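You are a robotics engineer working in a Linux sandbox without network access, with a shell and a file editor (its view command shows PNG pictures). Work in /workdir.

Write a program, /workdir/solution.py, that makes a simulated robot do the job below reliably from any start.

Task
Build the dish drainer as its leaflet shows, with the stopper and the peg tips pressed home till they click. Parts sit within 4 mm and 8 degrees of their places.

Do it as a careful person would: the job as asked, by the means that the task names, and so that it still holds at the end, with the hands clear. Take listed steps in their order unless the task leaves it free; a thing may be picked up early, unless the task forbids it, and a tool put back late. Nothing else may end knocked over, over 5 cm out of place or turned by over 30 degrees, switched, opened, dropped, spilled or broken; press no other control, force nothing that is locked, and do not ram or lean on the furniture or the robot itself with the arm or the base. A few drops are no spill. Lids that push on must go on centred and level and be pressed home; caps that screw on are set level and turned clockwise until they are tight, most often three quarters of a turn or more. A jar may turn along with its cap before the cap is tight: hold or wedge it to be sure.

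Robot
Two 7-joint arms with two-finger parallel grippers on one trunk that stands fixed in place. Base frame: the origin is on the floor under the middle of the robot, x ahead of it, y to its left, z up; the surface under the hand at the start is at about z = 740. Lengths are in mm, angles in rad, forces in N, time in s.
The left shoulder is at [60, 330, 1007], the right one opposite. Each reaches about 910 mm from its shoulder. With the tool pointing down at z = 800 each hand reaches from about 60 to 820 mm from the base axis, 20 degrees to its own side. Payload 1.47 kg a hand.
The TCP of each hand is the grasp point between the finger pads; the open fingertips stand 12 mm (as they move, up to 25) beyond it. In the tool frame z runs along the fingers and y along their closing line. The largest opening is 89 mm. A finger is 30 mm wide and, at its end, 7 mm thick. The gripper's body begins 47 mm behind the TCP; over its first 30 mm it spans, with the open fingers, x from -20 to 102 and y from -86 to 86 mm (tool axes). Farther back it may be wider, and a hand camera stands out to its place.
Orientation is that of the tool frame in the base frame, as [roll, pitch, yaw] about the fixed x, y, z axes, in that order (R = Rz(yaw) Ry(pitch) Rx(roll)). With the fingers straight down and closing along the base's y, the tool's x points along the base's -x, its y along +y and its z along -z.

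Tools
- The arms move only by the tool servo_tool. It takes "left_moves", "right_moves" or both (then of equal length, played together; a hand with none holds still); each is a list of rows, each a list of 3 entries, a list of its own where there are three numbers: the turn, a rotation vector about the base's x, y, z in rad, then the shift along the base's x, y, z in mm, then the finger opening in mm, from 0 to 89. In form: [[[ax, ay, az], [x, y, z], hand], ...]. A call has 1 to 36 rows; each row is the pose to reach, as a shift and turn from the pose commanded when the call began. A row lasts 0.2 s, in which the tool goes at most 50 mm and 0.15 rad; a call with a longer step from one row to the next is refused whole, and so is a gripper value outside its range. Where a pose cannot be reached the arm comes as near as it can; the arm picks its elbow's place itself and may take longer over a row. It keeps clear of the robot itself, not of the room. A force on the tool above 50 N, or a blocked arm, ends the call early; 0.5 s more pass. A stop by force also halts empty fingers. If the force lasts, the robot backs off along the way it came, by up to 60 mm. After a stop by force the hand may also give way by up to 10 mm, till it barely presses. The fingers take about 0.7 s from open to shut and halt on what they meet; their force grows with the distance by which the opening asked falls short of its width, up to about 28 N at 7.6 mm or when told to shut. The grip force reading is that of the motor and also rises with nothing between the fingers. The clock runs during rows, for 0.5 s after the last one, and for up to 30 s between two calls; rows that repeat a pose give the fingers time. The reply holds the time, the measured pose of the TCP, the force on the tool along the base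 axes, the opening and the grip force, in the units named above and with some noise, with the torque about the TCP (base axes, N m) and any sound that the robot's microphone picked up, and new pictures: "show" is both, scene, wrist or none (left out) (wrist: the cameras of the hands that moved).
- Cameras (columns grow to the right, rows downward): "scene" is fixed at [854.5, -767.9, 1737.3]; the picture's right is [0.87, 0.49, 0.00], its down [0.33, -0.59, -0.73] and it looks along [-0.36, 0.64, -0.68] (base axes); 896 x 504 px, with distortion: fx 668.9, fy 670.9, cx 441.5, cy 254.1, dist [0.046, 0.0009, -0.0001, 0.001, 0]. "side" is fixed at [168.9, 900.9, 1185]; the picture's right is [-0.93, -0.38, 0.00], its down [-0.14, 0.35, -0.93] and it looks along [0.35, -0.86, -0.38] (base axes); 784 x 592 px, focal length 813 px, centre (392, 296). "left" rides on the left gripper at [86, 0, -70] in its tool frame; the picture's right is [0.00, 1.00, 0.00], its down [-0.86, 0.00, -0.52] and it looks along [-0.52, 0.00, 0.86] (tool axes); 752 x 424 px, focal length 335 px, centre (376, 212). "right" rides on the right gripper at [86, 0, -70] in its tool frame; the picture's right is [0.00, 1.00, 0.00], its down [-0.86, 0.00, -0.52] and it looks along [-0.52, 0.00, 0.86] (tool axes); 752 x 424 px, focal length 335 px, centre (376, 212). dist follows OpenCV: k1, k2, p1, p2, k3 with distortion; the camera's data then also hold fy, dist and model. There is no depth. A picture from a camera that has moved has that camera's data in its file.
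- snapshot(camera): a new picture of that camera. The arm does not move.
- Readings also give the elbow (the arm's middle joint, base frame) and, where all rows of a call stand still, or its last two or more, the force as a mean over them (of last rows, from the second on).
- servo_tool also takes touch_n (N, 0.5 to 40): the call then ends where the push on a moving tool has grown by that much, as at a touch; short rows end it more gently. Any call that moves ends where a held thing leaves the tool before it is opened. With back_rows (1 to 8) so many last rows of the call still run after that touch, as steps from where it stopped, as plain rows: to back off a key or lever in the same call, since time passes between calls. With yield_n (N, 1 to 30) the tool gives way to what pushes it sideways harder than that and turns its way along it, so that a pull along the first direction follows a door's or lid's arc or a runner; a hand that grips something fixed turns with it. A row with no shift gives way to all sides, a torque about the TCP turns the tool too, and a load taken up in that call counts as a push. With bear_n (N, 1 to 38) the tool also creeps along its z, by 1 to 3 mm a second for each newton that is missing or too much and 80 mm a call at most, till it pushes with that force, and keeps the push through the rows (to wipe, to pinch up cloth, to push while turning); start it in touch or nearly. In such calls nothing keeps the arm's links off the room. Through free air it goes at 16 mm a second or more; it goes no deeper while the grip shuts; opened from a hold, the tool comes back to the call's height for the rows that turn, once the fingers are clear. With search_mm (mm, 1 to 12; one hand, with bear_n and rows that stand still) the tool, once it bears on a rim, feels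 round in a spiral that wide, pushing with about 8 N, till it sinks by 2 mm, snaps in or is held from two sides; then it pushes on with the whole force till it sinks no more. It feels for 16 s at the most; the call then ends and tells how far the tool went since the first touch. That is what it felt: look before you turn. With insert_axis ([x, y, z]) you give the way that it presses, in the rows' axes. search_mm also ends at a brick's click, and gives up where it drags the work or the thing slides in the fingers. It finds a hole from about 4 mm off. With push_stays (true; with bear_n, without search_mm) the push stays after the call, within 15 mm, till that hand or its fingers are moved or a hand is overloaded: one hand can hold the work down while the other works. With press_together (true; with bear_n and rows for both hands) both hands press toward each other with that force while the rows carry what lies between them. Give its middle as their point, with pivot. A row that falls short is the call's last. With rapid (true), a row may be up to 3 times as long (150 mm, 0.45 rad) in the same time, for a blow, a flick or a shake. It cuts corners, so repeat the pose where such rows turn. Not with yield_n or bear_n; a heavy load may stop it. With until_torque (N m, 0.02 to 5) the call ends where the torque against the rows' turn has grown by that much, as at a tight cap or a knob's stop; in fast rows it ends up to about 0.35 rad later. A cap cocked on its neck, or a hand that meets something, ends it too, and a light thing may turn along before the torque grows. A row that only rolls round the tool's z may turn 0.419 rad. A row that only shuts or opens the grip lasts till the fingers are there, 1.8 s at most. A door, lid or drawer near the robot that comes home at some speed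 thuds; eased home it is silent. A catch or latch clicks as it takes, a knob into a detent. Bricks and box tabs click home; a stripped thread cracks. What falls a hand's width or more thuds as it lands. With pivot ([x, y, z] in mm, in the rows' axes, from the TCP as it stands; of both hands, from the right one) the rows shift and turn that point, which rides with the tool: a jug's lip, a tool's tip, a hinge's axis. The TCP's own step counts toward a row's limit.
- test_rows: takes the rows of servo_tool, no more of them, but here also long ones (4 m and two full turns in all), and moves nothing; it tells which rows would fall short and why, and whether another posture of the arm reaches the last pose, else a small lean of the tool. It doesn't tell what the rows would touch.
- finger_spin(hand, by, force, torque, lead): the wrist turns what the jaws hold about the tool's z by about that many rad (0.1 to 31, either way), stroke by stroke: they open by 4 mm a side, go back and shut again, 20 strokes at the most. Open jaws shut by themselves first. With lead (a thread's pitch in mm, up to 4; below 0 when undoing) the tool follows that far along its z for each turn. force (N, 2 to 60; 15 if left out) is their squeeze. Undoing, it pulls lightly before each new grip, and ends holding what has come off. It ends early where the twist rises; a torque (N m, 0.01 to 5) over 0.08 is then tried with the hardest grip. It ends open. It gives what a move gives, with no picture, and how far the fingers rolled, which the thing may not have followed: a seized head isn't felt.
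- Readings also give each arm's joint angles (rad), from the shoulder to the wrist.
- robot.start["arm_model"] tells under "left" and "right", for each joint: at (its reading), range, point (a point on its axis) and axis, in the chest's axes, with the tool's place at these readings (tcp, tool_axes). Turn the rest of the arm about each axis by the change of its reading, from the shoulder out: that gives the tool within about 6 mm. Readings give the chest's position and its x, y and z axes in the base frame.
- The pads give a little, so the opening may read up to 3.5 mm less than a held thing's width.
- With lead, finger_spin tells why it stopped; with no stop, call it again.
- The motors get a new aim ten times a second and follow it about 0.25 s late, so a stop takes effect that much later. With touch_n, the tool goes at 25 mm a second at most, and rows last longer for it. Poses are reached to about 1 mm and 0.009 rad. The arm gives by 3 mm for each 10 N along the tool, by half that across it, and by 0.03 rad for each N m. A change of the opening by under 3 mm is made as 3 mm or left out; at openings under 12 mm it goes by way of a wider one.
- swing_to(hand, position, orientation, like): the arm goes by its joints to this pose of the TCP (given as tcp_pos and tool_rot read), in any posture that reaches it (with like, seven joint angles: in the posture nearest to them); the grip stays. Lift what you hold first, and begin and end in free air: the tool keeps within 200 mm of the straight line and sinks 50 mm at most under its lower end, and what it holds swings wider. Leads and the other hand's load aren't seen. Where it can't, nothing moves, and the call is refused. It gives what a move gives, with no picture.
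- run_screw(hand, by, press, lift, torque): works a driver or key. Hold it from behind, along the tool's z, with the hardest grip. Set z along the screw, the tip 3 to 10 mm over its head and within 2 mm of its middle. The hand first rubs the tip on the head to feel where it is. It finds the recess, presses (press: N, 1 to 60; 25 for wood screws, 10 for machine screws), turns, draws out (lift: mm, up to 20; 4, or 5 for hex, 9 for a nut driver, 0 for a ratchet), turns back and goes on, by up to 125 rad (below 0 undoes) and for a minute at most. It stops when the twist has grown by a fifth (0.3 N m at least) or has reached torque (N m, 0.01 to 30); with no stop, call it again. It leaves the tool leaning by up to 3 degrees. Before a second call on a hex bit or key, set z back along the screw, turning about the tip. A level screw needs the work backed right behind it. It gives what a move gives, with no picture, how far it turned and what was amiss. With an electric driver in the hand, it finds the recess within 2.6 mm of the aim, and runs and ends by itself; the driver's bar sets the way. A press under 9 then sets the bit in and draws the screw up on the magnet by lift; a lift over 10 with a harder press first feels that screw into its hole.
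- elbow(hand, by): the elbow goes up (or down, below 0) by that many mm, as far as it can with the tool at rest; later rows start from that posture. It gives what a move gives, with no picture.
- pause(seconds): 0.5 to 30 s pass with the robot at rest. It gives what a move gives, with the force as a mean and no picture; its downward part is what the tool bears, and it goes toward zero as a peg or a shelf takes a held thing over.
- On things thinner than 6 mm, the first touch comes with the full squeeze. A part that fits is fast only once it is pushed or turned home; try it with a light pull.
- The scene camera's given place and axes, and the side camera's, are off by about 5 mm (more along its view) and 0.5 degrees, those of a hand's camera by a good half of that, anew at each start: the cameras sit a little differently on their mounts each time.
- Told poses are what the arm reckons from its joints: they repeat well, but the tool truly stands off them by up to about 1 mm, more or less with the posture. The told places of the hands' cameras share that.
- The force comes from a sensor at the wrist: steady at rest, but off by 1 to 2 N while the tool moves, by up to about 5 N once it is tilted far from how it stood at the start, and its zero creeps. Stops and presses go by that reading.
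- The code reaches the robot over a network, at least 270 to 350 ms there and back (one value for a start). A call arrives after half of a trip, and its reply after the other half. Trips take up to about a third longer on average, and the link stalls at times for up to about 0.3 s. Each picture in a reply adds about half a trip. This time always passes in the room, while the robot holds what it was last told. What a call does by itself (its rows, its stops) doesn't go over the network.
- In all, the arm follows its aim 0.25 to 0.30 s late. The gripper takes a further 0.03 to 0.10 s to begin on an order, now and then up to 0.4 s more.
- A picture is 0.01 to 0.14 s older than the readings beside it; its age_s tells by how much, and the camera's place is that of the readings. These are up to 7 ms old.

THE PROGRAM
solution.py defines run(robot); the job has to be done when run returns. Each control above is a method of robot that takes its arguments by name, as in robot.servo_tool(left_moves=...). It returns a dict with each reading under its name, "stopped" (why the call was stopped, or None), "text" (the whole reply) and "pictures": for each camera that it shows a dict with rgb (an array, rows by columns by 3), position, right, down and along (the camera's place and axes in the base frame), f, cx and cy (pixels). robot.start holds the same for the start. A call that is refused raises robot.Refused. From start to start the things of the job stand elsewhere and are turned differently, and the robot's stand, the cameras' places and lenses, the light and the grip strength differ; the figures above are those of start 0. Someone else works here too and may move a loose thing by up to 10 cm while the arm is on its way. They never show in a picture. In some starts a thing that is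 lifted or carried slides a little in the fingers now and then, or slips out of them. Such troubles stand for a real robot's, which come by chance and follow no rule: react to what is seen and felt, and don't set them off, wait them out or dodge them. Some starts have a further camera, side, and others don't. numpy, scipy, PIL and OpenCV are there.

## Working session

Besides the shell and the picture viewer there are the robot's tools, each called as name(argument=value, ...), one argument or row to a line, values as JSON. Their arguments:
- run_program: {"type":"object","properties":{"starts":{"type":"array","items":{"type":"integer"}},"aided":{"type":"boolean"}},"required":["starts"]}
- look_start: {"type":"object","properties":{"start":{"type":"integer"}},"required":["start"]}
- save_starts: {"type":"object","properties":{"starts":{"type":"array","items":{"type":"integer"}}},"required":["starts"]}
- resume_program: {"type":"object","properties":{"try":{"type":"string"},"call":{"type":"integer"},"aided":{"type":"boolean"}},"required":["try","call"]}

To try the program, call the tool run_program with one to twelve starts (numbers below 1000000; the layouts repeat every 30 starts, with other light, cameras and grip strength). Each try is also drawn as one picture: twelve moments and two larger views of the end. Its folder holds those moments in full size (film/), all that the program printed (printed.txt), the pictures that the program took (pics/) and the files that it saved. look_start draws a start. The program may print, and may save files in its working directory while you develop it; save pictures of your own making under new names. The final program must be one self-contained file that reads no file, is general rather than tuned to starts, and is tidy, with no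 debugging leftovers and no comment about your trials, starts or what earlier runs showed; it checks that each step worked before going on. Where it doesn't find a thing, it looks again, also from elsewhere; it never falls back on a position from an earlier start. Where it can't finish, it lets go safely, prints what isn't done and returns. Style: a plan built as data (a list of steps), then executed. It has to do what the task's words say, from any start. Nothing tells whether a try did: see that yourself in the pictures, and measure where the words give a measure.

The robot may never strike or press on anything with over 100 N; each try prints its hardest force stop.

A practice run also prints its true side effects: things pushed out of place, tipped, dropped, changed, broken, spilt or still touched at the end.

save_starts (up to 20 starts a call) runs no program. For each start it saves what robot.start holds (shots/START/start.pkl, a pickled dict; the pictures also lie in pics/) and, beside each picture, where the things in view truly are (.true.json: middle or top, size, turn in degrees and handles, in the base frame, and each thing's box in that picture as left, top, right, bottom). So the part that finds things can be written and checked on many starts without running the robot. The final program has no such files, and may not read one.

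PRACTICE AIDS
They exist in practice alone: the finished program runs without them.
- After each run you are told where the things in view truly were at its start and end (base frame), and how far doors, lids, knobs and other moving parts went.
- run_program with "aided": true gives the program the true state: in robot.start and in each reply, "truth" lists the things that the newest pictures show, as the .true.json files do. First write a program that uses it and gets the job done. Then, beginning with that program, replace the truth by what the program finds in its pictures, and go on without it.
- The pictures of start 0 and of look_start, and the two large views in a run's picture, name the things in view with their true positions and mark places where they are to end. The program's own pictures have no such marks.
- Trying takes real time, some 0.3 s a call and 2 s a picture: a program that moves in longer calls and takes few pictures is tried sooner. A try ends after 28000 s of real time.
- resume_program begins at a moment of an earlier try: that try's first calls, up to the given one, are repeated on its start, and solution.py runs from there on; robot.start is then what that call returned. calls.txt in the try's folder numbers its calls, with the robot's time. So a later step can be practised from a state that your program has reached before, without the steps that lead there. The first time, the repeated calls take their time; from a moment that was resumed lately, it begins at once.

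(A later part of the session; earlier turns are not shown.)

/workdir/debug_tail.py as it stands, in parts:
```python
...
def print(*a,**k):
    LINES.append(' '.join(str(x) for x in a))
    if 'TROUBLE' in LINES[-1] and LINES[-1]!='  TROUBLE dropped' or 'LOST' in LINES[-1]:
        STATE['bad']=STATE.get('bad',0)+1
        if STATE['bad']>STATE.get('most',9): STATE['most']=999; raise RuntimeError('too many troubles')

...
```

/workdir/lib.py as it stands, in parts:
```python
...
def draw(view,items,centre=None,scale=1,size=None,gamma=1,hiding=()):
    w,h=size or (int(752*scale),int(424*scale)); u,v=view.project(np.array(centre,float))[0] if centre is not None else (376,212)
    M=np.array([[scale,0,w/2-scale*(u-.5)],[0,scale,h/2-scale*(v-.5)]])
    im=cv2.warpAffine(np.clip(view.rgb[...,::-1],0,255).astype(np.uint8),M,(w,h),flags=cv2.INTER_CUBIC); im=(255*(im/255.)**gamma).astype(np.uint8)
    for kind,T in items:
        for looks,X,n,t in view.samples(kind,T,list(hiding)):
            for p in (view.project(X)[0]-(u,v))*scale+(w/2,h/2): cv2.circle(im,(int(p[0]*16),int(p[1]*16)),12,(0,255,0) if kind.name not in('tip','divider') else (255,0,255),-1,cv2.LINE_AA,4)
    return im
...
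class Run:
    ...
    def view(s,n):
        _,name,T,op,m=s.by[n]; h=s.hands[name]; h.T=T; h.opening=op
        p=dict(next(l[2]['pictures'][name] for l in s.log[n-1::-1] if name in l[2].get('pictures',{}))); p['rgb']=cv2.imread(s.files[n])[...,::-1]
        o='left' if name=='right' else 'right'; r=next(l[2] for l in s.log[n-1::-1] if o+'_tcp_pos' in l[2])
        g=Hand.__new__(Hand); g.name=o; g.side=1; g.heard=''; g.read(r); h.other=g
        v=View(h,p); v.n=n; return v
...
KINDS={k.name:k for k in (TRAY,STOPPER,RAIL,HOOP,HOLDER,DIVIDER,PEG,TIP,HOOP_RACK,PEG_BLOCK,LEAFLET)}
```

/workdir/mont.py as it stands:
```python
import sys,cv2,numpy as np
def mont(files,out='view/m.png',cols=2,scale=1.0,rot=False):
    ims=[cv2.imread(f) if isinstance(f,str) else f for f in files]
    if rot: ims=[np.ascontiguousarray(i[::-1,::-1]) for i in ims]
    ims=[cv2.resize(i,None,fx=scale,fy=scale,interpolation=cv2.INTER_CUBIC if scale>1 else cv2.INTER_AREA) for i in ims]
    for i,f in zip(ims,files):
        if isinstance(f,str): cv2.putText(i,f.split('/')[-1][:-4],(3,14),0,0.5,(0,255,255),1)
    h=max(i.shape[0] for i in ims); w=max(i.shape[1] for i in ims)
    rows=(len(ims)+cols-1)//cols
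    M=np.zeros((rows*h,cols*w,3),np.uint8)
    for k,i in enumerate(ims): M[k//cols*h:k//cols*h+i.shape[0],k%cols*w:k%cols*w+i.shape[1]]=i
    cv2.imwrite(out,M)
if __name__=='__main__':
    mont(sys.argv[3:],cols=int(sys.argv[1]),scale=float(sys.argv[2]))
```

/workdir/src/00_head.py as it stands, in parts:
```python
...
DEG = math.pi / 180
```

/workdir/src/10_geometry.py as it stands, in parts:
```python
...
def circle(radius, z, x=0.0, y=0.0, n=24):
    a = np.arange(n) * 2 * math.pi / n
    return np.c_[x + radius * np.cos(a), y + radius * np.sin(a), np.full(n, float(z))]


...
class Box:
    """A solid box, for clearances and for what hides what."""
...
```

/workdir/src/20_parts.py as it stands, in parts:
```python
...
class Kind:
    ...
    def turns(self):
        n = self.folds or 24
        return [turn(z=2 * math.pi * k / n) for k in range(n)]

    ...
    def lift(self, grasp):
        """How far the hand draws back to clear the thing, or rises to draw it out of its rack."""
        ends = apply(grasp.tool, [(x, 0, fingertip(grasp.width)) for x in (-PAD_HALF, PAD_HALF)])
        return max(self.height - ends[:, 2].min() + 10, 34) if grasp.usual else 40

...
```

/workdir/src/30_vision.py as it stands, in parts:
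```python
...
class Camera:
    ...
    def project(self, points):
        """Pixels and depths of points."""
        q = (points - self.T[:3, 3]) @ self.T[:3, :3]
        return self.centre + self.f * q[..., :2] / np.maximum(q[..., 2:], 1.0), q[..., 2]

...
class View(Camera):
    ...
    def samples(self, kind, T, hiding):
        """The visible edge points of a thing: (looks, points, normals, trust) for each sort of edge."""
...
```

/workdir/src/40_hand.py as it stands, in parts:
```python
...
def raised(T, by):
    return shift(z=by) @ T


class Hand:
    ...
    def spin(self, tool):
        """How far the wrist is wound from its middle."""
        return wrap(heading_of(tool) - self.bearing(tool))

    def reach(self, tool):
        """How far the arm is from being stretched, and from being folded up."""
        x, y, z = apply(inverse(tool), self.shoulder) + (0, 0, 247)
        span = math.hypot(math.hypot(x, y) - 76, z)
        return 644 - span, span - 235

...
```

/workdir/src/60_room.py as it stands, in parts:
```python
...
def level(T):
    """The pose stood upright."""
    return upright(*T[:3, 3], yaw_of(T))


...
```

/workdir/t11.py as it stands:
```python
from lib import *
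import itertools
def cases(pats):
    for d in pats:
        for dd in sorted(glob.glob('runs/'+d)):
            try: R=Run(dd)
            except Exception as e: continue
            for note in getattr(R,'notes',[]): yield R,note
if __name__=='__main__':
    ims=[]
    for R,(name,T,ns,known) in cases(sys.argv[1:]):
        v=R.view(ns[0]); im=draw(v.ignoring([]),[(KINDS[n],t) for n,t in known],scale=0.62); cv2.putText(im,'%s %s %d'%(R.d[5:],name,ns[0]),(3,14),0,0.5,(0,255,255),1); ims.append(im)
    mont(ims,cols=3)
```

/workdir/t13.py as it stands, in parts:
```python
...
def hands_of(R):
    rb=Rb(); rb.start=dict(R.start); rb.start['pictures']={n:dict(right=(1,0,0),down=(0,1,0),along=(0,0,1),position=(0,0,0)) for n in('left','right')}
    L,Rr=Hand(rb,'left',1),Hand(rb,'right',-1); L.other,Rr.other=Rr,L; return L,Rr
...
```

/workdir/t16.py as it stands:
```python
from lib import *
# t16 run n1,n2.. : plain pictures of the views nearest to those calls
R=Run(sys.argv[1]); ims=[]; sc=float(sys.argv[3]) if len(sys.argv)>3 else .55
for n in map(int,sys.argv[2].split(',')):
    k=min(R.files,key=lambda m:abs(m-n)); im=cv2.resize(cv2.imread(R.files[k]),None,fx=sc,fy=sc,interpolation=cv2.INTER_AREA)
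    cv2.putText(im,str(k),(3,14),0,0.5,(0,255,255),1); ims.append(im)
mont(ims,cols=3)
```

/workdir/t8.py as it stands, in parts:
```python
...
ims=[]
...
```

```bash
cd /workdir; cat > lf.sh <<'EOF'
#!/bin/bash
# lf.sh run 'from' lines : log with the single fits only
f=$(ls -d /workdir/runs/$1 | tail -1)/out.txt
grep -v '^ *File\|^ *~\|^    [a-z]' $f | grep -v 'fit .* \(measure_afresh\|measure_odd\|settle\|sightings\|recognise\|fullness\|<\)' | grep -A$3 -m1 "$2" | sed 's/  */ /g; s/<.*//; s/ e [01]\.[0-9]*//' | cut -c1-${4:-125}
EOF
chmod +x lf.sh; ./lf.sh 026_start5 '^tip 1' 46; python3 t16.py 026_start5 663,665 2>&1 | tail -2
```

```text
tip 1 on its peg
 pick right usual [ -3.7 0. 31.6 0. 160. ] 1.4 15 
 #656 fit tip [ 431.1 -112.7 740.1 15. 0. ] d=[-1.4 1.2 -0. ] [-0. 0. 0.] sup 0.97 n 37 confirm
 #659 fit tip [ 430.6 -112.7 740.1 15. 0. ] d=[-0.5 0.1 -0. ] [ 0. -0. 0.] sup 0.89 n 58 confirm
 gripped 14.8 [ 0.4 -0.4 0. ]
 #665 fit tray [652.5 60.8 740.5 -90.3 0.2] d=[ 1.3 -0.1 0. ] [ 0. -0. 0.] sup 0.66 n 221 follow_tray
 #665 fit peg [724.1 -14.3 745.7 -90.3 0.4] d=[-0.1 0. -0. ] [-0. -0.1 0. ] sup 0.11 n 26 measure
 #665 fit tip [707.6 -12.4 885.3 -0.4 0.6] d=[-0.5 0.1 0.2] [0. 0.1 0. ] sup 0.57 n 29 measure
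 #667 fit tray [651.7 60.8 740.5 -90.3 0.2] d=[ 0. -0.8 0. ] [ 0. 0. -0.] sup 0.66 n 188 follow_tray
 #667 fit peg [723.3 -14.4 745.7 -90.3 0.3] d=[ 0. -0. -0.] [0. 0. 0.] sup 0.07 n 17 measure
 #667 fit tip [723.7 -13.2 863.7 -0.4 0.7] d=[-0.4 0.7 0.2] [0. 0. 0.] sup 0.61 n 45 measure
 probe False -0.7 [ 0.4 -0.4 1. ] [-0. -0.]
 afresh 0 [ 0.2 -0.7 -0.9 0. -0. 0. ] 0.71 0.84
 #676 fit tray [650.4 61. 740.5 -90.8 0.2] d=[-0.3 -1.3 -0. ] [ 0. -0. -0.5] sup 0.58 n 214 follow_tray
 #676 fit peg [723.3 -14.3 745.7 -90.3 0.4] d=[-0.1 0. -0. ] [-0.1 -0.1 -0. ] sup 0.14 n 24 measure
 #676 fit tip [707.5 -14.3 885.7 -0. 0.6] d=[0. 0.1 0.1] [-0. -0.1 0. ] sup 0.75 n 45 measure
 #678 fit tray [651.6 60.4 740.5 -90.3 0.2] d=[ 0.4 -0.1 0. ] [-0. 0. 0.] sup 0.66 n 186 follow_tray
 #678 fit peg [723.2 -14.7 745.7 -90.3 0.3] d=[-0. -0. 0.] [ 0. -0. -0.] sup 0.13 n 19 measure
 #678 fit tip [723.2 -14. 863.3 -0.5 0.5] d=[0. 0.1 0. ] [ 0. -0.1 0. ] sup 0.64 n 46 measure
 probe False 0.1 [ 0.3 -0.2 0.9] [0.8 0.5]
 searched -0.7 [ 0.4 -0.4 7.5] [-2.7 -4.3]
 afresh 0 [ 0.8 -0.7 -1.7 0. 0.1 0. ] 0.71 0.89
 #688 fit tray [652.1 60.2 740.5 -90.4 0.2] d=[0.2 0.5 0. ] [-0. 0. -0.] sup 0.69 n 224 follow_tray
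 #688 fit peg [723.6 -15. 745.8 -90.4 0.3] d=[ 0. -0. 0.] [ 0. 0. -0.] sup 0.08 n 24 measure
 #688 fit tip [707.6 -14.6 885.4 -0. 0.2] d=[-0. 0.1 -0.1] [-0. 0. 0.] sup 0.74 n 45 measure
 #690 fit tray [651.9 60.2 740.5 -90.4 0.2] d=[-0. -0.2 0. ] [-0. 0. -0.] sup 0.66 n 187 follow_tray
 #690 fit peg [723.4 -15. 745.8 -90.4 0.3] d=[-0. -0. 0.] [ 0. -0. -0.] sup 0.08 n 18 measure
 #690 fit tip [723.9 -14.6 863.7 -0. 0.2] d=[-0. 0.1 -0. ] [-0. -0. 0.] sup 0.65 n 45 measure
 probe False 0.8 [ 0.3 -0.6 0.9] [ 0. -0.1]
 searched 0.3 [ 0.5 -0.7 7.7] [-2.9 -4. ]
 afresh 0 [ 0.2 -0.7 -1. 0. -0.1 0. ] 0.71 0.88
 #700 fit tray [652.2 60.1 740.6 -90.3 0.2] d=[0.1 0.3 0. ] [0. 0. 0.1] sup 0.65 n 229 follow_tray
 #700 fit peg [723.8 -15. 745.8 -90.3 0.3] d=[-0. 0. -0.] [-0. -0. -0.] sup 0.09 n 25 measure
 #700 fit tip [707.7 -14.2 886. -0.4 0.4] d=[0. 0.2 0. ] [ 0. -0.1 0. ] sup 0.76 n 45 measure
 #702 fit tray [651.6 60.5 740.6 -90.3 0.2] d=[-0.4 -0.6 0. ] [-0. 0. -0.] sup 0.65 n 187 follow_tray
 #702 fit peg [723.1 -14.6 745.8 -90.3 0.3] d=[-0. -0. 0.] [ 0. -0. -0.] sup 0.09 n 19 measure
 #702 fit tip [723.1 -14. 864.1 -0.4 0.4] d=[0. 0.2 0.2] [-0. -0.1 0. ] sup 0.69 n 45 measure
 probe False 0.0 [-0.1 -0.3 1.3] [0.2 0.7]
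 searched -0.5 [ 0.7 -0.5 7.5] [-2.1 -3.2]
 TROUBLE the tip does not go home
 tier 8 [ 431.2 -113.1 748.5 0. 3.2] 0.71 85
 tier 16 [ 431.3 -113. 748.3 -153.1 2.9] 0.72 85
 tier 16 [ 431.3 -113. 748.3 -153.1 2.9] 0.72 85
 tier 16 [ 431.3 -113. 748.3 -153.1 2.9] 0.72 85
 tier 16 [ 431.3 -113. 748.3 -153.1 2.9] 0.72 85
 inspected [ 430.6 -111.7 749.4 146.3 0.5] 0.63 158 flat 0.62
 FOUND tip [ 430.6 -111.7 749.4 146.4 0. ] None
```

```bash
cd /workdir; cat t8.py; cat > t20.py <<'EOF'
from lib import *
# t20 run n,n : draw the last fits of each kind at these calls
R=Run(sys.argv[1]); ims=[]
for n in map(int,sys.argv[2].split(',')):
    v=R.view(n); last={}
    for f in R.fits:
        if f[0]==n: last[f[1]]=f
    im=draw(v,[])
    for name,f in last.items():
        hid=[Box(T,h) for T,h in f[8]]
        for looks,X,nn,t in v.samples(KINDS[name],f[3],hid):
            for p in v.project(X)[0]: cv2.circle(im,(int(p[0]*16-8),int(p[1]*16-8)),14,(0,255,0) if name=='tray' else (255,0,255),-1,cv2.LINE_AA,4)
    ims.append(im)
cv2.imwrite('view/m.png',np.vstack(ims))
EOF
python3 t20.py 026_start5 606,665
```

```text
from lib import *
# t8 run:n ... : draw the best multi-view fit logged at call n
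ims=[]
for a in sys.argv[1:]:
    d,n=a.split(':'); R=Run(d)
    fs=[f for f in R.fits if f[0]==int(n) and f[1] not in('tray',)]; m=max(len(f[9]) for f in fs); f=max((f for f in fs if len(f[9])==m),key=lambda f:f[4])
    for vn,hn,tool,op,m in f[9]:
        v=R.view(vn); v.tool=tool
        k=KINDS[f[1]]; c=apply(f[3],(0,0,k.height*.4)); z=v.project(c)[1]
        ims.append(draw(v,[(k,f[3])],c,min(4,z/335*330/max(k.height*1.4,60)),(310,340),hiding=[Box(a,b) for a,b in f[8]]))
        cv2.putText(ims[-1],a,(3,14),0,0.5,(0,255,255),1)
mont(ims,cols=4)
```

View /workdir/view/m.png

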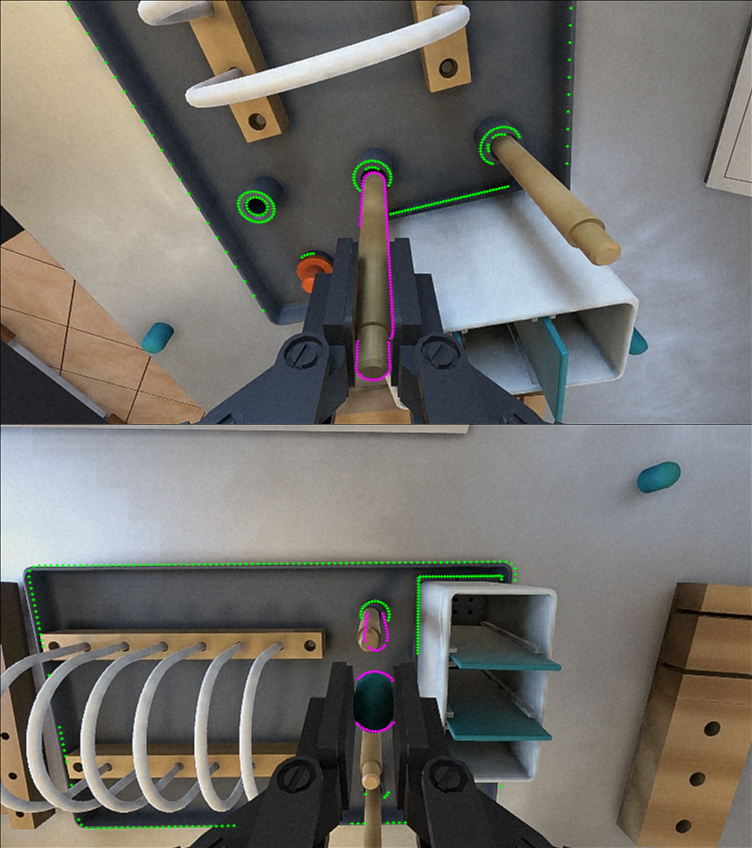

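```bash
cd /workdir; cat calls.py | head -30; grep -n "TROUBLE\|fit tray" runs/026_start5/out.txt | sed 's/  */ /g; s/<.*//' | awk -F'#' '{split($2,a," "); if ($2=="" || (a[1]>795 && a[1]<930)) print}' | cut -c1-120
```

```text
from lib import *
R=Run(sys.argv[1]); a,b=int(sys.argv[2]),int(sys.argv[3])
for n,(name,k,r) in enumerate(R.log,1):
    if not a<=n<=b: continue
    if name in('snapshot','test_rows'): print(n,name,k.get('camera','')); continue
    h=k.get('hand') or ('left' if 'left_moves' in k else 'right')
    T=pose(r[h+'_tcp_pos'],Rotation.from_euler('xyz',r[h+'_tool_rot']).as_matrix())
    m=k.get(h+'_moves',[[[0]*3,[0]*3,0]])
    print(n,h[0],len(m),np.round(m[-1][1],1),np.degrees(m[-1][0]).round(1),m[-1][2],{a:b for a,b in k.items() if 'moves' not in a and name=='servo_tool'},'->',T[:3,3].round(1),round(np.degrees(heading_of(T)),1),round(180-np.degrees(lean_of(T)),1),'op',r[h+'_opening'],'F',r[h+'_ft_force'],'M',r[h+'_wrist_torque'],r.get('heard',''),(r['stopped'] or '')[:18])
37: TROUBLE the left hand was stopped on its way
443: TROUBLE the fingers met something
1460: TROUBLE the tip does not go home
1532: #798 fit tray [653.1 59. 740.5 -90.5 0.2] d=[ 0.5 0.5 -0. ] [-0. -0. 0.] sup 0.61 e 0.76 n 211 follow_tray
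1535: #800 fit tray [653.4 59.2 740.4 -90.5 0.2] d=[-0.2 0.4 -0. ] [-0. -0. -0.] sup 0.66 e 0.83 n 187 follow_tray
1540: TROUBLE the tip does not go home
1551: #861 fit tray [653.3 59.3 740.4 -90.4 0.2] d=[-0.1 -0.2 -0. ] [ 0. -0. 0.] sup 0.67 e 0.82 n 225 follow_tray
1554: #863 fit tray [652.5 59.4 740.4 -90.4 0.2] d=[-0.1 -0.8 0. ] [-0. 0. -0.] sup 0.67 e 0.86 n 187 follow_tray
1571: TROUBLE it is not clear how the tip sits in the fingers
1584: #927 fit tray [651.1 60. 740.4 -90.4 0.2] d=[-0.6 -1.4 0. ] [0. 0. 0.] sup 0.21 e 0.17 n 197 follow_tray
1587: #929 fit tray [649.9 60.2 740.4 -90.5 0.2] d=[-0.8 -2.6 0. ] [ 0. 0. -0.] sup 0.23 e 0.27 n 189 follow_tray
1607: TROUBLE the tray is not where it was
1618: TROUBLE the right hand fell short of its aim
1655: TROUBLE the tray is not where it was
1667: TROUBLE the tray is not where it was
1679: TROUBLE the tray is not where it was
```

```bash
cd /workdir; ./lf.sh 026_start25 '^stopper' 30; python3 calls.py 026_start25 78 90; python3 calls.py 026_start25 128 141
```

```text
stopper in the drain
 pick right usual [ -1.7 0. 37.7 0. 170. ] 1.4 15 
 #77 fit stopper [ 563.2 -218.2 740.2 15. 0. ] d=[-0.4 0.4 -0. ] [-0. -0. 0.] sup 0.95 n 40 confirm
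 #80 fit stopper [ 563.3 -218.2 740.2 15. 0. ] d=[ 0.2 -0.1 -0. ] [-0. -0. 0.] sup 0.80 n 65 confirm
 gripped 13.1 [-0.2 0.1 -0.1]
 #85 STOP: stopped in row 7 (right hand): the held thing left the tool; the commanded pose is now the measured one
 TROUBLE the right hand was stopped on its way
 tier 7 [557.3 -83.7 760. 2.5 43.7] 0.91 90
 inspected [557. -83.5 759.7 124.6 44. ] 0.92 165 flat 0.58
 FOUND stopper [557. -83.5 759.7 124.6 44. ] None
stopper in the drain
 pick right ODD [ -16.5 -13.8 36.1 -140.1 150. ] 14.5 -6 
 #127 fit stopper [565. -84.1 751.3 124.6 44. ] d=[ 0.2 -0.1 0.1] [ 0. 0. -0.] sup 0.92 n 45 confirm
 #130 fit stopper [564.9 -84.1 751.4 125.1 44. ] d=[0. 0. 0.1] [-0.3 -0.2 0.4] sup 0.88 n 67 confirm
 gripped 13.1 [-0.1 0.4 0. ]
 #137 fit tray [652.4 65.3 741.6 -90. 0. ] d=[-0.1 0.4 1.1] [-0. -0. -0.1] sup 0.69 n 545 follow_tray
 #137 fit stopper [ 589.3 -90.1 776.1 -134.9 0.1] d=[-0.2 -0.1 -0.1] [-0. 0. 0.] sup 0.94 n 22 measure
 #138 STOP: stopped in row 5 (right hand): the held thing left the tool; the commanded pose is now the measured one
 TROUBLE the stopper has left the fingers
 tier 6 [609.1 -92.6 756.2 61.5 116.2] 0.81 96
 inspected [609. -92.5 756.2 88.7 115.8] 0.91 189 flat 0.49
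 FOUND stopper [609. -92.5 756.2 88.7 115.8] None
stopper in the drain
 TROUBLE no part or no grasp
 #179 TEST right hand would fall short: row 2 (row 2: joint 3, 5 at its end (1 is at the shoulder); short by 6.0 mm and 0.07 
 inspected [609. -92.4 755.6 88.9 115.3] 0.87 190 flat 0.48
 FOUND stopper [609. -92.4 755.6 88.9 115.3] None
stopper in the drain
 TROUBLE no part or no grasp
 #219 TEST right hand would fall short: row 2 (row 2: joint 3, 5 at its end (1 is at the shoulder); short by 6.0 mm and 0.07 
 inspected [609. -92.4 755.8 32.5 115.6] 0.9 188 flat 0.48
78 r 2 [ -0.4   0.3 -26. ] [-0.  0. -0.] 28 {} -> [ 561.5 -218.6  811.5] 15.0 10.1 op 27.6 F [-0.5, 0.0, -0.3] M [0.01, -0.08, 0.0]  
79 r 9 [  0.    0.  -33.9] [-0.  0. -0.] 28 {'touch_n': 6} -> [ 562.2 -219.   778.4] 15.0 10.2 op 27.6 F [-0.1, 0.3, 0.3] M [-0.05, 0.01, 0.0]  
80 snapshot right
81 r 4 [ 0.   0.1 -0.1] [-0.  0. -0.] 2.0 {} -> [ 561.4 -218.5  777.9] 14.9 9.7 op 13.1 F [-0.2, 0.1, -0.1] M [0.0, -0.02, 0.0]  
82 r 9 [ 0.  0. 34.] [-0.  0. -0.] 2.0 {'touch_n': 15} -> [ 561.7 -218.4  812. ] 15.1 9.7 op 13.1 F [-0.4, 0.1, -0.3] M [-0.01, -0.07, -0.01]  
83 test_rows 
84 r 2 [ 0.   0.  25.8] [ 0. -0. -0.] 2.0 {} -> [ 561.3 -218.9  837.6] 14.9 9.7 op 13.1 F [0.0, 0.2, -0.1] M [-0.01, 0.0, 0.0]  
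85 r 7 [ 16.3 131.1   0. ] [ 0.1 -0.2 30. ] 2.0 {} -> [578.  -87.2 837.5] 44.9 10.0 op 1.6 F [-0.1, 0.6, -0.1] M [-0.08, -0.02, -0.01]  stopped in row 7 (
86 r 4 [0. 0. 0.] [0. 0. 0.] 2.0 {} -> [577.8 -87.3 837.4] 44.8 10.0 op 1.6 F [-0.2, 0.4, 0.0] M [-0.05, -0.01, -0.01]  
87 r 4 [0. 0. 0.] [0. 0. 0.] 28.0 {} -> [577.8 -87.3 837.4] 44.8 10.0 op 27.6 F [-0.2, 0.0, 0.0] M [0.0, -0.02, -0.01]  
88 r 3 [ 0.  0. 34.] [-0.  0. -0.] 28.0 {} -> [577.8 -87.4 871.6] 44.8 10.1 op 27.6 F [-0.1, 0.6, 0.0] M [-0.08, -0.02, 0.0]  
89 test_rows 
90 r 5 [  0.    0.  108.5] [ 0.  0. -0.] 89.0 {} -> [578.  -87.5 980. ] 44.8 10.1 op 88.8 F [0.1, 0.2, 0.1] M [-0.02, 0.01, 0.0]  
128 r 2 [  4.9  -0.3 -19.3] [-0.   0.  -0.1] 27.0 {} -> [546.1 -81.8 831. ] -6.1 14.0 op 26.9 F [-0.3, 0.0, 0.4] M [0.0, -0.04, 0.02]  
129 r 10 [  9.6  -1.1 -38.8] [-0.  0.  0.] 27.0 {'touch_n': 6} -> [555.3 -82.9 792.7] -6.1 14.0 op 26.9 F [-0.5, -0.4, -0.1] M [0.07, -0.07, 0.03]  
130 snapshot right
131 r 4 [-0.1 -0.1 -0. ] [-0.   0.   0.5] 2.0 {} -> [555.2 -83.1 792.3] -5.6 14.0 op 13.1 F [-0.1, 0.4, 0.0] M [-0.05, -0.06, 0.01]  
132 r 2 [0. 0. 5.] [ 0.  0. -0.] 2.0 {'touch_n': 15} -> [555.1 -83.3 796.6] -5.6 13.9 op 13.1 F [0.0, 0.0, -0.2] M [-0.01, 0.0, 0.01]  
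133 test_rows 
134 r 3 [ 0.   0.  56.4] [0. 0. 0.] 2.0 {} -> [555.3 -83.5 853.9] -5.6 13.9 op 13.1 F [-0.2, 0.3, -0.2] M [-0.05, -0.04, 0.01]  
135 r 27 [35.5 14.1 -0.1] [-31.2  37.4  85.7] 2.0 {} -> [590.7 -69.4 853.4] 85.1 29.9 op 13.1 F [-0.2, -0.6, -0.4] M [0.05, -0.02, 0.02]  
136 r 3 [  0.    0.1 -41.8] [-0.  0. -0.] 2.0 {} -> [591.  -68.9 812.3] 85.0 29.9 op 13.1 F [-0.1, -0.5, -0.7] M [0.01, -0.01, 0.01]  
137 snapshot right
138 r 7 [  1.3  15.  -20.9] [-0.   0.  -0.1] 2.0 {'touch_n': 3} -> [591.8 -60.2 798. ] 85.0 30.0 op 1.6 F [-0.1, -0.7, -0.5] M [0.05, -0.02, 0.03]  stopped in row 5 (
139 r 9 [ 0.   0.  34.9] [0. 0. 0.] 2.0 {'touch_n': 15} -> [591.8 -60.4 833. ] 85.2 29.9 op 1.6 F [-0.4, -0.5, -0.7] M [0.01, -0.06, 0.04]  
140 snapshot right
141 r 4 [0. 0. 0.] [0. 0. 0.] 2.0 {} -> [591.9 -60.5 832.7] 85.2 29.9 op 1.6 F [-0.4, -0.4, -0.7] M [0.0, -0.05, 0.04]  
```

```bash
cd /workdir; python3 calls.py 026_start5 863 880 | cut -c1-190; sed -n '1552,1575p' runs/026_start5/out.txt | grep -v 'fit tip.*afresh' | sed 's/  */ /g; s/<.*//' | cut -c1-130
```

```text
863 snapshot right
864 r 2 [-0.9 -0.3 -0.2] [0.  0.2 0. ] 6.0 {} -> [720.5 -15.5 894.6] -0.7 19.9 op 17.6 F [-0.1, 0.0, 0.1] M [-0.02, -0.02, 0.0]  
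865 r 8 [-0.  -0.1 -8. ] [-0.  -0.   0.1] 6.0 {'touch_n': 3} -> [720.2 -15.8 889.5] -0.7 20.1 op 17.6 F [0.0, -0.1, 1.1] M [0.0, -0.03, 0.0]  stopped in row 8 (
866 r 6 [  0.    0.  -16.9] [0. 0. 0.] 6.0 {'touch_n': 8} -> [721.8 -15.4 889.4] -0.6 20.6 op 17.6 F [0.1, 0.1, 1.6] M [-0.04, 0.01, -0.02]  stopped in row 5 (
867 r 7 [0. 0. 0.] [0. 0. 0.] 6.0 {'bear_n': 30, 'insert_axis': [0, 0, -1]} -> [726.2 -11.6 886.3] -0.4 22.3 op 18.0 F [0.2, 0.2, 25.9] M [0.2, -0.16, 0.02]  
868 r 7 [0. 0. 0.] [0. 0. 0.] 6.0 {'bear_n': 37.5, 'insert_axis': [0, 0, -1]} -> [728.  -15.8 836.1] -0.7 21.4 op 17.6 F [11.9, 1.9, 9.0] M [0.02, -0.08, -0.06]  
869 r 26 [  0.    0.  100.4] [0. 0. 0.] 6.0 {'touch_n': 15} -> [720.8 -15.7 923.8] -0.5 20.1 op 17.6 F [0.0, -0.4, 0.2] M [0.04, -0.01, 0.01]  
870 snapshot right
871 r 4 [0. 0. 0.] [0. 0. 0.] 6.0 {} -> [720.6 -15.7 923.1] -0.5 20.1 op 17.6 F [-0.1, -0.2, 0.1] M [0.01, -0.04, 0.0]  
872 r 1 [0. 0. 0.] [0. 0. 0.] 6.0 {'touch_n': 15} -> [720.6 -15.7 923.1] -0.5 20.1 op 17.6 F [-0.1, -0.1, 0.1] M [0.0, -0.04, 0.0]  
873 test_rows 
874 r 12 [-293.7 -101.9    0. ] [ 0.1  0.3 49.2] 6.0 {} -> [ 426.6 -117.8  923.7] 48.5 20.1 op 17.6 F [0.2, -0.2, -0.2] M [0.02, -0.01, 0.0]  
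875 r 6 [   0.1    0.  -120.1] [-0.1  0.   0. ] 6.0 {} -> [ 426.2 -118.   803. ] 48.7 19.8 op 17.6 F [0.0, 0.0, 0.1] M [-0.02, -0.03, -0.01]  
876 r 9 [  0.    0.  -33.9] [0. 0. 0.] 6.0 {'touch_n': 4} -> [ 426.4 -117.6  769.6] 48.7 19.8 op 17.6 F [-0.3, 0.1, 0.3] M [-0.06, -0.06, -0.01]  
877 r 4 [0. 0. 0.] [0. 0. 0.] 32.0 {} -> [ 426.3 -117.6  769.6] 48.8 19.8 op 31.6 F [-0.4, -0.1, 0.2] M [-0.02, -0.07, -0.01]  
878 r 3 [ 0.  0. 34.] [0. 0. 0.] 32.0 {} -> [ 426.2 -118.2  803.6] 48.7 19.8 op 31.6 F [0.2, -0.1, -0.1] M [0.0, 0.01, 0.01]  
879 test_rows 
880 r 8 [  0.    0.  180.1] [-0. -0.  0.] 89.0 {} -> [ 426.7 -117.8  983.6] 48.7 19.8 op 88.8 F [-0.1, -0.1, 0.2] M [-0.01, -0.03, -0.01]  
 #861 fit peg [724.7 -16. 745.6 -90.4 0.4] d=[-0. 0. 0.] [ 0. -0.1 -0. ] sup 0.12 e 0.14 n 26 measure
 #861 fit tip [708.5 -15.6 885.6 -0.2 0.6] d=[-0.7 0.3 0.4] [0. 0.1 0. ] sup 0.58 e 0.65 n 28 measure
 #863 fit tray [652.5 59.4 740.4 -90.4 0.2] d=[-0.1 -0.8 0. ] [-0. 0. -0.] sup 0.67 e 0.86 n 187 follow_tray
 #863 fit peg [723.9 -15.9 745.6 -90.4 0.3] d=[ 0. -0. -0.] [ 0. 0. -0.] sup 0.10 e 0.10 n 18 measure
 #863 fit tip [724.7 -15.3 863.6 -0.6 0.7] d=[-0.5 0.8 0.6] [ 0. -0.1 0. ] sup 0.59 e 0.65 n 45 measure
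 probe False -2.1 [ 0. -0.1 1.1] [-0.3 0. ]
 touch at 10.8 [0.1 0.1 1.6] [-0.6 1.9]
 pressed to 7.8 [ 0.2 0.2 25.9] 
 pressed to -42.4 [11.9 1.9 9. ] 
 TROUBLE it is not clear how the tip sits in the fingers
 tier 10 [ 414.9 -127.6 747.2 0. 1.4] 0.72 86
 tier 16 [ 415.2 -127.6 748.2 13.7 3.5] 0.71 87
 tier 16 [ 415. -127.6 747.8 -0. 2.1] 0.72 87
 tier 16 [ 415. -127.6 747.8 -0. 2.1] 0.72 87
```

```bash
cd /workdir; cat t13.py | head -30; sed -n '428,450p' runs/026_start5/out.txt | grep -v 'recognise\|sightings\|settle' | sed 's/  */ /g; s/<.*//' | cut -c1-130; grep -n "found" runs/026_start5/out.txt | cut -c1-90
```

```text
from t11 import *
import lib
class Rb: pass
def hands_of(R):
    rb=Rb(); rb.start=dict(R.start); rb.start['pictures']={n:dict(right=(1,0,0),down=(0,1,0),along=(0,0,1),position=(0,0,0)) for n in('left','right')}
    L,Rr=Hand(rb,'left',1),Hand(rb,'right',-1); L.other,Rr.other=Rr,L; return L,Rr
def show(h): return '%s %s %s cost %.1f %s'%(h.hand.name,'usual' if h.grasp.usual else 'odd',xyy(h.pick@h.grasp.tool),h.cost,'pass' if h.place is None else 'put')
def plan(room,hands,th,goal,entry):
    t=time.time(); p=Planner(room,hands,th,goal,entry); h=p.first(); out=[]
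    if h: out.append('tilt %d'%np.degrees(math.atan2((th.T@h.grasp.tool)[2,0],-(th.T@h.grasp.tool)[2,2])))
    k=0
    while h:
        out.append(show(h))
        if h.place is not None: break
        h=(p.passes(h.hand,h.grasp,80,k>0) or [None])[0]; k+=1
    return ' | '.join(out) or 'NONE', round(time.time()-t,1)
if __name__=='__main__':
  sel=[int(a) for a in sys.argv[1].split(',')] if sys.argv[1]!='-' else None
  for R,(name,T,ns,known) in cases(sys.argv[2:]):
    if sel and ns[0] not in sel: continue
    room=Room(); room.things=[Thing(KINDS[n],t) for n,t in known]; th=Thing(KINDS[name],T)
    views=[R.view(n).ignoring(room.things) for n in ns]; t=time.time()
    f=room.discover(th,views,T[:3,3]); th.T=f.T; ok=round(f.support,2); room.things.append(th)
    print(R.d[5:],ns[0],name,ok,xyy(th.T@th.kind.middle),round(time.time()-t,1),'s',flush=True)
    tray=room.all(TRAY)[0]; step=next(s for s in PLAN if s.kind is th.kind and not any(norm(t.T[:3,3]-(tray.T@s.place)[:3,3])<8 for t in room.all(th.kind)))
    print('     ',*plan(room,hands_of(R),th,tray.T@step.place,step.entry),flush=True)
 #340 fit rail [703.1 131.9 745.4 -90.5 0.5] d=[-0.4 -0.2 0.3] [ 0.1 0. -0.2] sup 0.94 e 0.93 n 265 measure
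 #340 fit rail [603. 131.8 744.9 -90.3 0.5] d=[-0.2 -0.1 0. ] [ 0. -0. -0.] sup 0.91 e 0.92 n 100 measure
 #340 fit hoop [653.8 88.3 790.1 -0.4 0.1] d=[ 0.4 0.1 -0.1] [ 0.1 -0.1 -0.2] sup 0.72 e 0.96 n 146 measure
 #342 fit tray [652.8 64. 740.3 -90.2 0.2] d=[-0. 0.1 0. ] [ 0. 0. -0.] sup 0.86 e 0.80 n 527 follow_tray
 #342 fit rail [703.1 131.9 745.6 -90.5 0.5] d=[-0. -0.1 0.1] [-0. 0. 0.] sup 0.95 e 0.94 n 259 measure
 #342 fit rail [603.1 132. 745. -90.3 0.5] d=[-0.1 -0.1 0.1] [ 0. 0.1 -0. ] sup 0.93 e 0.92 n 110 measure
 #342 fit hoop [653.7 88.4 767.7 -0.4 0.1] d=[ 0.5 0.1 -0.1] [ 0.1 -0.2 -0.2] sup 0.73 e 0.97 n 146 measure
 probe True -5.1 [ 0.3 0. -0.3] [-0.2 -0. ]
 touch at 0.5 [ 0.3 -0.2 0.5] [ 0.2 -0.4]
 #348 fit hoop [652.8 88.5 745.4 -0.5 2.1] d=[-0. -0. 0.2] [ 1.9 -0.2 -0. ] sup 0.92 e 0.82 n 168 let_go
 rests [-0.1 0.5 0.2] [ 2.1 0.4 -0.3] 0.92
hoop 6 in the rails
 pick left ODD [-50. -8.8 36.9 90. 135. ] 36.3 -4 pass
 #353 fit hoop rack [683.2 332.1 740. 176.1 0. ] d=[ 0.4 0.3 -0.1] [-0. 0. 0.] sup 0.95 e 0.95 n 402 confirm
 #353 fit hoop [773.2 326.1 744. -94. 0.3] d=[-0.1 0.3 -0.1] [ 0.3 -0.2 -0.1] sup 0.97 e 0.97 n 252 confirm
 TROUBLE the fingers met something
 FOUND hoop [744.3 330.2 794.8 87.4 3.9] hoop rack
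hoop 6 in the rails
 pick left usual [ 33.4 0. 96.7 0. 165. ] 7.1 87 
 #380 fit hoop rack [687.3 332.5 739.9 177.6 0. ] d=[0.1 0.6 0.1] [-0. -0. 0.1] sup 0.64 e 0.71 n 605 confirm
 #380 fit hoop [741. 330.1 744.4 87.6 4.1] d=[ 0. -0.2 -0. ] [ 0.2 0. -0. ] sup 0.87 e 0.80 n 146 confirm
 #383 fit hoop rack [687.2 332.7 740.4 177.6 0. ] d=[ 0.1 -0.2 0.5] [ 0. -0. -0.1] sup 0.64 e 0.71 n 707 confirm
 #383 fit hoop [740.8 330.2 744.9 87.4 4.2] d=[-0. 0. -0.] [ 0.1 -0. -0.1] sup 0.89 e 0.95 n 178 confirm
3:  found tray [652.   64.9 740.6 -89.9   0.2]
4:  found leaflet [855.8 128.4 740.3 -91.2   0. ]
5:  found rail [ 514.1 -110.4  740.4   89.9    0. ]
6:  found rail [477.5 269.3 740.3  78.8   0. ]
7:  found holder [ 693.4 -191.3  740.4  176.8    0. ]
8:  found hoop rack [683.1 332.4 740.4 176.6   0. ]
9:  found peg block [ 631.4 -282.7  740.9   -5.1    0. ]
10:  found stopper [ 599.4 -158.8  740.6    0.     0. ]
11:  found tip [437.   87.8 740.4   0.    0. ]
12:  found tip [ 432.8 -113.4  740.1    0.     0. ]
13:  found tip [ 822.8 -223.8  740.1    0.     0. ]
1612:      #985 STOP REFUSED swing_to it found no way there; nothing moved
1617:      #998 STOP REFUSED swing_to it found no way there; nothing moved
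```

```bash
cd /workdir; python3 calls.py 026_start5 351 360 | cut -c1-190; cat > t21.py <<'EOF'
from t13 import *
# reach of usual grasps for all parts at their starts, over runs
seen=set()
for d in sorted(glob.glob('runs/*'),reverse=True):
    s=int(d.split('start')[1])%30
    if s in seen: continue
    try: R=Run(d)
    except Exception: continue
    if not R.things or len(R.things)<20: continue
    seen.add(s); L,Rr=hands_of(R); out=[]
    for n,T in R.things:
        k=KINDS[n]
        if not k.grasps: continue
        e=max(min(h.reach(raised(level(T)@t@g.tool,k.lift(g)))[0],h.reach(level(T)@t@g.tool)[0]) for h in (L,Rr) for g in k.grasps for t in k.turns()[::1 if k.folds else 2] if abs(h.spin(level(T)@t@g.tool))<130*DEG)
        out.append((round(e),n))
    print(s,sorted(out)[:3],end='; ')
print(sorted(set(range(30))-seen))
EOF
python3 t21.py
```

```text
351 l 11 [  8.2 263.5   0. ] [ -1.8 -45.6  -3.6] 19.0 {} -> [725.5 379.4 881. ] -3.8 44.9 op 18.8 F [-0.8, -0.2, 0.6] M [0.05, -0.07, 0.02]  
352 l 3 [  0.    0.  -57.8] [ 0. -0. -0.] 19.0 {} -> [725.1 380.1 823.1] -3.7 44.9 op 18.8 F [-1.1, -0.2, 0.8] M [0.04, -0.06, 0.02]  
353 snapshot left
354 l 2 [ 13.9  -0.9 -14.6] [-0.2 -0.3 -0.1] 19.0 {} -> [739.  378.7 809.2] -4.3 45.4 op 18.8 F [-0.9, -0.5, 0.8] M [0.08, -0.05, 0.04]  
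355 l 11 [ 28.4  -2.1 -28.2] [0.  0.  0.1] 19.0 {'touch_n': 6} -> [762.2 377.  786.5] -4.2 45.3 op 20.0 F [-0.9, -0.1, 0.5] M [0.05, -0.06, 0.01]  stopped in row 11 
356 l 4 [0. 0. 0.] [0. 0. 0.] 19.0 {} -> [761.6 377.2 786.3] -4.2 45.3 op 20.0 F [-1.0, -0.4, 0.7] M [0.02, -0.04, 0.07]  
357 l 3 [-39.    3.1  38.7] [-0.  0.  0.] 19.0 {} -> [721.9 380.  824.3] -4.2 45.2 op 20.0 F [-1.1, -0.5, -0.6] M [0.04, -0.04, 0.02]  
358 test_rows 
359 l 7 [  0.    0.  158.1] [ 0.  0. -0.] 89.0 {} -> [722.8 379.8 983.3] -4.0 45.3 op 88.4 F [-0.9, -0.4, 0.7] M [0.07, -0.08, 0.02]  
360 l 5 [ 13.6 -53.1  -0.1] [ 0.8 14.3  3.8] 89.0 {} -> [736.1 327.8 982.8] -0.2 31.0 op 88.4 F [-0.2, -0.3, 0.3] M [0.04, -0.05, 0.0]  
5 [(-1, 'hoop'), (35, 'hoop'), (70, 'hoop')]; 26 [(32, 'hoop'), (68, 'hoop'), (86, 'tip')]; 25 [(16, 'hoop'), (17, 'tip'), (51, 'hoop')]; 24 [(84, 'hoop'), (118, 'divider'), (118, 'hoop')]; 23 [(57, 'hoop'), (92, 'hoop'), (128, 'hoop')]; 16 [(137, 'hoop'), (172, 'hoop'), (207, 'hoop')]; 3 [(170, 'hoop'), (205, 'hoop'), (239, 'hoop')]; 22 [(132, 'hoop'), (167, 'hoop'), (203, 'hoop')]; 17 [(162, 'hoop'), (184, 'holder'), (197, 'hoop')]; 14 [(225, 'hoop'), (238, 'tip'), (260, 'hoop')]; 6 [(16, 'holder'), (81, 'hoop'), (117, 'hoop')]; 4 [(23, 'hoop'), (58, 'hoop'), (84, 'tip')]; 19 [(168, 'hoop'), (203, 'hoop'), (238, 'hoop')]; 15 [(158, 'hoop'), (193, 'hoop'), (204, 'holder')]; 18 [(58, 'hoop'), (94, 'hoop'), (103, 'tip')]; 9 [(156, 'hoop'), (191, 'hoop'), (226, 'hoop')]; 12 [(51, 'hoop'), (87, 'hoop'), (122, 'hoop')]; 2 [(130, 'hoop'), (165, 'hoop'), (200, 'hoop')]; 13 [(199, 'hoop'), (234, 'hoop'), (269, 'hoop')]; 11 [(145, 'hoop'), (180, 'hoop'), (215, 'hoop')]; 10 [(97, 'hoop'), (132, 'hoop'), (167, 'hoop')]; 1 [(160, 'hoop'), (195, 'hoop'), (230, 'hoop')]; 8 [(88, 'hoop'),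 (123, 'hoop'), (158, 'hoop')]; 0 [(180, 'hoop'), (215, 'hoop'), (249, 'hoop')]; [7, 20, 21, 27, 28, 29]
```

```bash
cd /workdir; cat > t22.py <<'EOF'
import glob,re,collections
D=collections.defaultdict(list)
for d in sorted(glob.glob('runs/0[12]*/out.txt')):
    k=None; probe=None
    for l in open(d):
        m=re.match(r'(stopper|rail|hoop|cutlery|divider|peg|tip) ',l)
        if m: k=m[1]
        m=re.match(r'  probe (True|False) (\S+)',l)
        if m: probe=m[1][0]+m[2]
        m=re.match(r'  searched (\S+)',l)
        if m: probe='S'+m[1]
        m=re.match(r'  touch at (\S+)',l)
        if m: D[k].append([probe,m[1]])
        m=re.match(r'  pressed to (\S+).*\](.*)',l)
        if m and D[k]: D[k][-1].append('>'+m[1]+('!' if 'snap' in m[2] else ''))
for k in ('stopper','tip'): print(k,' | '.join(' '.join(x) for x in D[k]))
for k in ('rail','hoop','cutlery','divider','peg'): print(k,len(D[k]),' | '.join(' '.join(x) for x in D[k] if len(x)>2 or x[0][0]!='T'))
EOF
python3 t22.py | cut -c1-1500
```

```text
Traceback (most recent call last):
  File "/workdir/t22.py", line 16, in <module>
    for k in ('stopper','tip'): print(k,' | '.join(' '.join(x) for x in D[k]))
                                        ~~~~~~~~~~^^^^^^^^^^^^^^^^^^^^^^^^^^^
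  File "/workdir/t22.py", line 16, in <genexpr>
    for k in ('stopper','tip'): print(k,' | '.join(' '.join(x) for x in D[k]))
                                                   ~~~~~~~~^^^
TypeError: sequence item 0: expected str instance, NoneType found
```

```bash
cd /workdir; sed -i "s/k=None; probe=None/k=None; probe='?'/" t22.py; python3 t22.py | cut -c1-1300
```

```text
stopper ? 0.9 >-2.4! | ? 1.5 >-1.4! | ? 1.5 >-1.6! | ? 1.6 >-2.7! | ? 1.1 >-1.0! | ? 1.4 >-1.7! | ? 0.8 >-2.4! | ? 0.9 >-2.8! | ? 1.3 >-1.2! | ? 1.1 >-0.8! | F-3.7 1.0 >-2.5! | F-3.8 0.9 >-1.3! | F-3.6 1.0 >-1.9! | F-3.4 1.3 >-1.4! | F-3.4 1.3 >-2.2! | F-4.0 0.7 >-2.4! | S-2.8 2.1 >-0.8! | F-3.4 1.3 >-1.0! | F-2.7 2.0 >-1.8! | F-3.0 1.7 >-1.6! | F-3.9 0.8 >-1.0! | T-3.4 1.4 >-1.5! | F-4.0 0.6 >-2.0! | F-2.8 1.9 >-0.9! | F-3.0 1.7 >-1.3! | F-3.7 1.1 >-1.4! | F-3.8 0.9 >-2.0! | F-3.4 1.3 >-2.3! | F-3.1 1.6 >-1.7! | F-3.7 1.0 >-1.1! | F-4.1 0.6 >-2.0! | F-3.1 1.4 >-2.1! | T-4.1 0.7 >-1.6! | T-3.7 1.1 >-1.6! | F-4.1 0.6 >-2.7! | F-3.2 1.5 >-1.4! | F-3.2 1.5 >-1.9! | F-4.1 0.6 >-2.3! | F-3.3 1.4 >-2.0! | T-3.5 1.3 >-1.3! | T-4.1 0.6 >-1.8! | F-2.2 2.3 >-3.4!
tip ? 2.0 >-0.1! | ? -6.6 >-14.1 | ? 1.9 >-1.5! | ? 2.0 >-0.2! | T-5.3 1.2 >-5.2! | T-5.1 2.1 >-6.3! | T-4.8 2.2 >-5.2! | T-5.0 2.3 >-5.7! | T-5.6 0.8 >-7.8! | T-5.5 1.9 >-7.3! | T-4.3 2.3 >-2.6! | T-4.8 -0.1 >-9.1! | T-4.3 0.1 >-7.4! | T-5.4 1.5 >-5.6! | T-4.8 1.0 >-7.8! | T-5.0 1.7 >-7.3! | T-5.3 2.1 >-3.1! | T-4.5 2.1 >-2.4! | T-5.6 2.5 >-6.0! | T-5.2 2.2 >-5.9! | T-5.2 2.3 >-2.3! | T-5.2 2.7 >-3.8! | T-4.9 2.3 >-4.0! | T-4.8 2.2 >-2.4! | T-5.4 1.8 >-6.4! | T-5.1 2.5 >-3.6! | T-4.7 2.5 >-6.0! | T-4.6 1.7 >-7.5! | T-4.7 1.9 >-7.0! | T-5.0 1.5 >-5.6! | T-5.7 1.0 >-3.6! | T-4.8 -0.3 >-6.5! | T-5.1 1.7 >-3.4! | T-4.9 1.2 >-3.4! | T-5.4 1.0 >-6.9! |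 T-4.9 2.0 >-4.6! | T-4.8 2.0 >-4.8! | T-5.1 1.7 >-3.2! | T-4.9 0.9 >-6.4! | T-5.0 1.3 >-3.5! | T-4.5 2.1 >-6.1! | T-5.5 1.9 >-6.8! | T-4.9 1.6 >-3.1! | T-4.9 2.2 >-6.0! | T-4.7 1.6 >-6.4! | T-5.1 1.6 >-4.8! | T-5.0 1.4 >-1.6! | T-5.0 -0.4 >-10.6! | T-5.4 1.7 >-3.2! | T-5.5 0.5 >-7.2! | T-5.1 2.1 >-4.3! | T-5.3 1.7 >-3.5! | T-4.7 0.9 >-4.5! | T-5.1 2.9 >-2.5! | T-5.0 -5.9 >-10.9! | T-5.4 1.1 >-4.8! | S-2.1 10.3 >-2.9! | T-3.1 10.1 >-6.4! | F-2.1 10.8 >7.8 >-42.4 | T-5.2 -6.3 >-47.7 >-61.9 | T-5.6 -5.8 >-47.0 >-62.0
rail 96 ? -0.5 >-0.5 | ? -0.3 >-0.3 | ? 0.3 >0.2 | ? 0.1 >0.1 | ? 0.2 >0.2 | ? 0.1 >0.1 | ? 0.0 >0.0 | ? 0.1 >0.1 | ? -0.3 >-0.3 | ? -0.3 >-0.3 | ? 0.7 >0.7 | ? 0.2 >0.2 | ? -0.2 >-0.3 | ? 0.6 >0.6 | F-2.9 -0.5 | F-2.5 -0.4 | F-3.4 0.4 | F-2.7 -0.1 | F-2.3 0.4 | F-2.7 11.3 >9.5 >-1.0 | F-2.5 10.4 >-0.9 | F-2.2 -0.0 | F-2.4 12.2 >11.7 >11.2 | F-2.7 11.3 >-1.4
hoop 195 ? 0.6 >0.7 | ? 0.6 >0.5 | ? 0.8 >0.8 | ? 0.4 >0.3 | ? 0.2 >0.3 | ? 0.8 >0.9 | ? 0.7 >0.6 | ? 0.4 >0.5 | ? 0.7 >0.6 | ? 0.3 >0.6 | ? 0.3 >0.3 | ? 0.5 >0.4 | ? 0.3 >0.7 | ? 0.7 >0.6 | ? 0.4 >0.4 | ? 0.3 >0.3 | ? 0.4 >-0.1 | ? -0.0 >-0.0 | ? -0.0 >-0.0 | ? 0.2 >0.1 | ? 9.8 >7.9 | ? 0.2 >0.3 | ? 0.9 >0.9 | ? 0.2 >0.2 | ? 0.1 >0.1 | T-5.2 13.4 >-6.9 | T-5.4 4.1 >3.3 | T-5.0 -6.2 >-6.7 >-6.8 | T-5.2 2.5 >2.2 | T-4.1 3.8 >3.5 >3.4 | T-4.8 3.8 >3.3 >3.0 | T-4.5 4.0 >3.6 >3.4 | T-5.3 2.8 >2.9 >2.4 | T-4.4 -5.3 >-6.7 >-6.9 | F-3.2 -0.8 | F-3.5 -1.0
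cutlery 30 ? -0.5 >-0.5 | ? -0.6 >-0.6 | ? -0.3 >-0.2 | F-2.4 6.7 >5.7 >3.0 | F-2.0 7.3 >5.9 >3.5
divider 50 ? 2.2 >2.2 | ? 1.7 >1.6 | ? 2.3 >2.3 | ? 1.6 >1.6 | ? 1.9 >1.9 | ? 1.0 >1.0 | F-3.1 92.8 >92.6 >92.2 | T-5.3 5.1 >4.9 >4.9 | T-5.1 29.0 >28.4 >28.1 | T-5.2 43.1 >10.1 >9.7
peg 69 ? 0.1 >0.1 | ? 0.1 >-0.2 | ? 0.2 >0.0 | ? -0.2 >-0.4 | ? -0.2 >-0.6 | ? 0.4 >0.3 | ? 0.6 >-0.1 | ? 0.7 >0.2 | T-4.3 3.0 >2.7 | F-2.9 0.6
```

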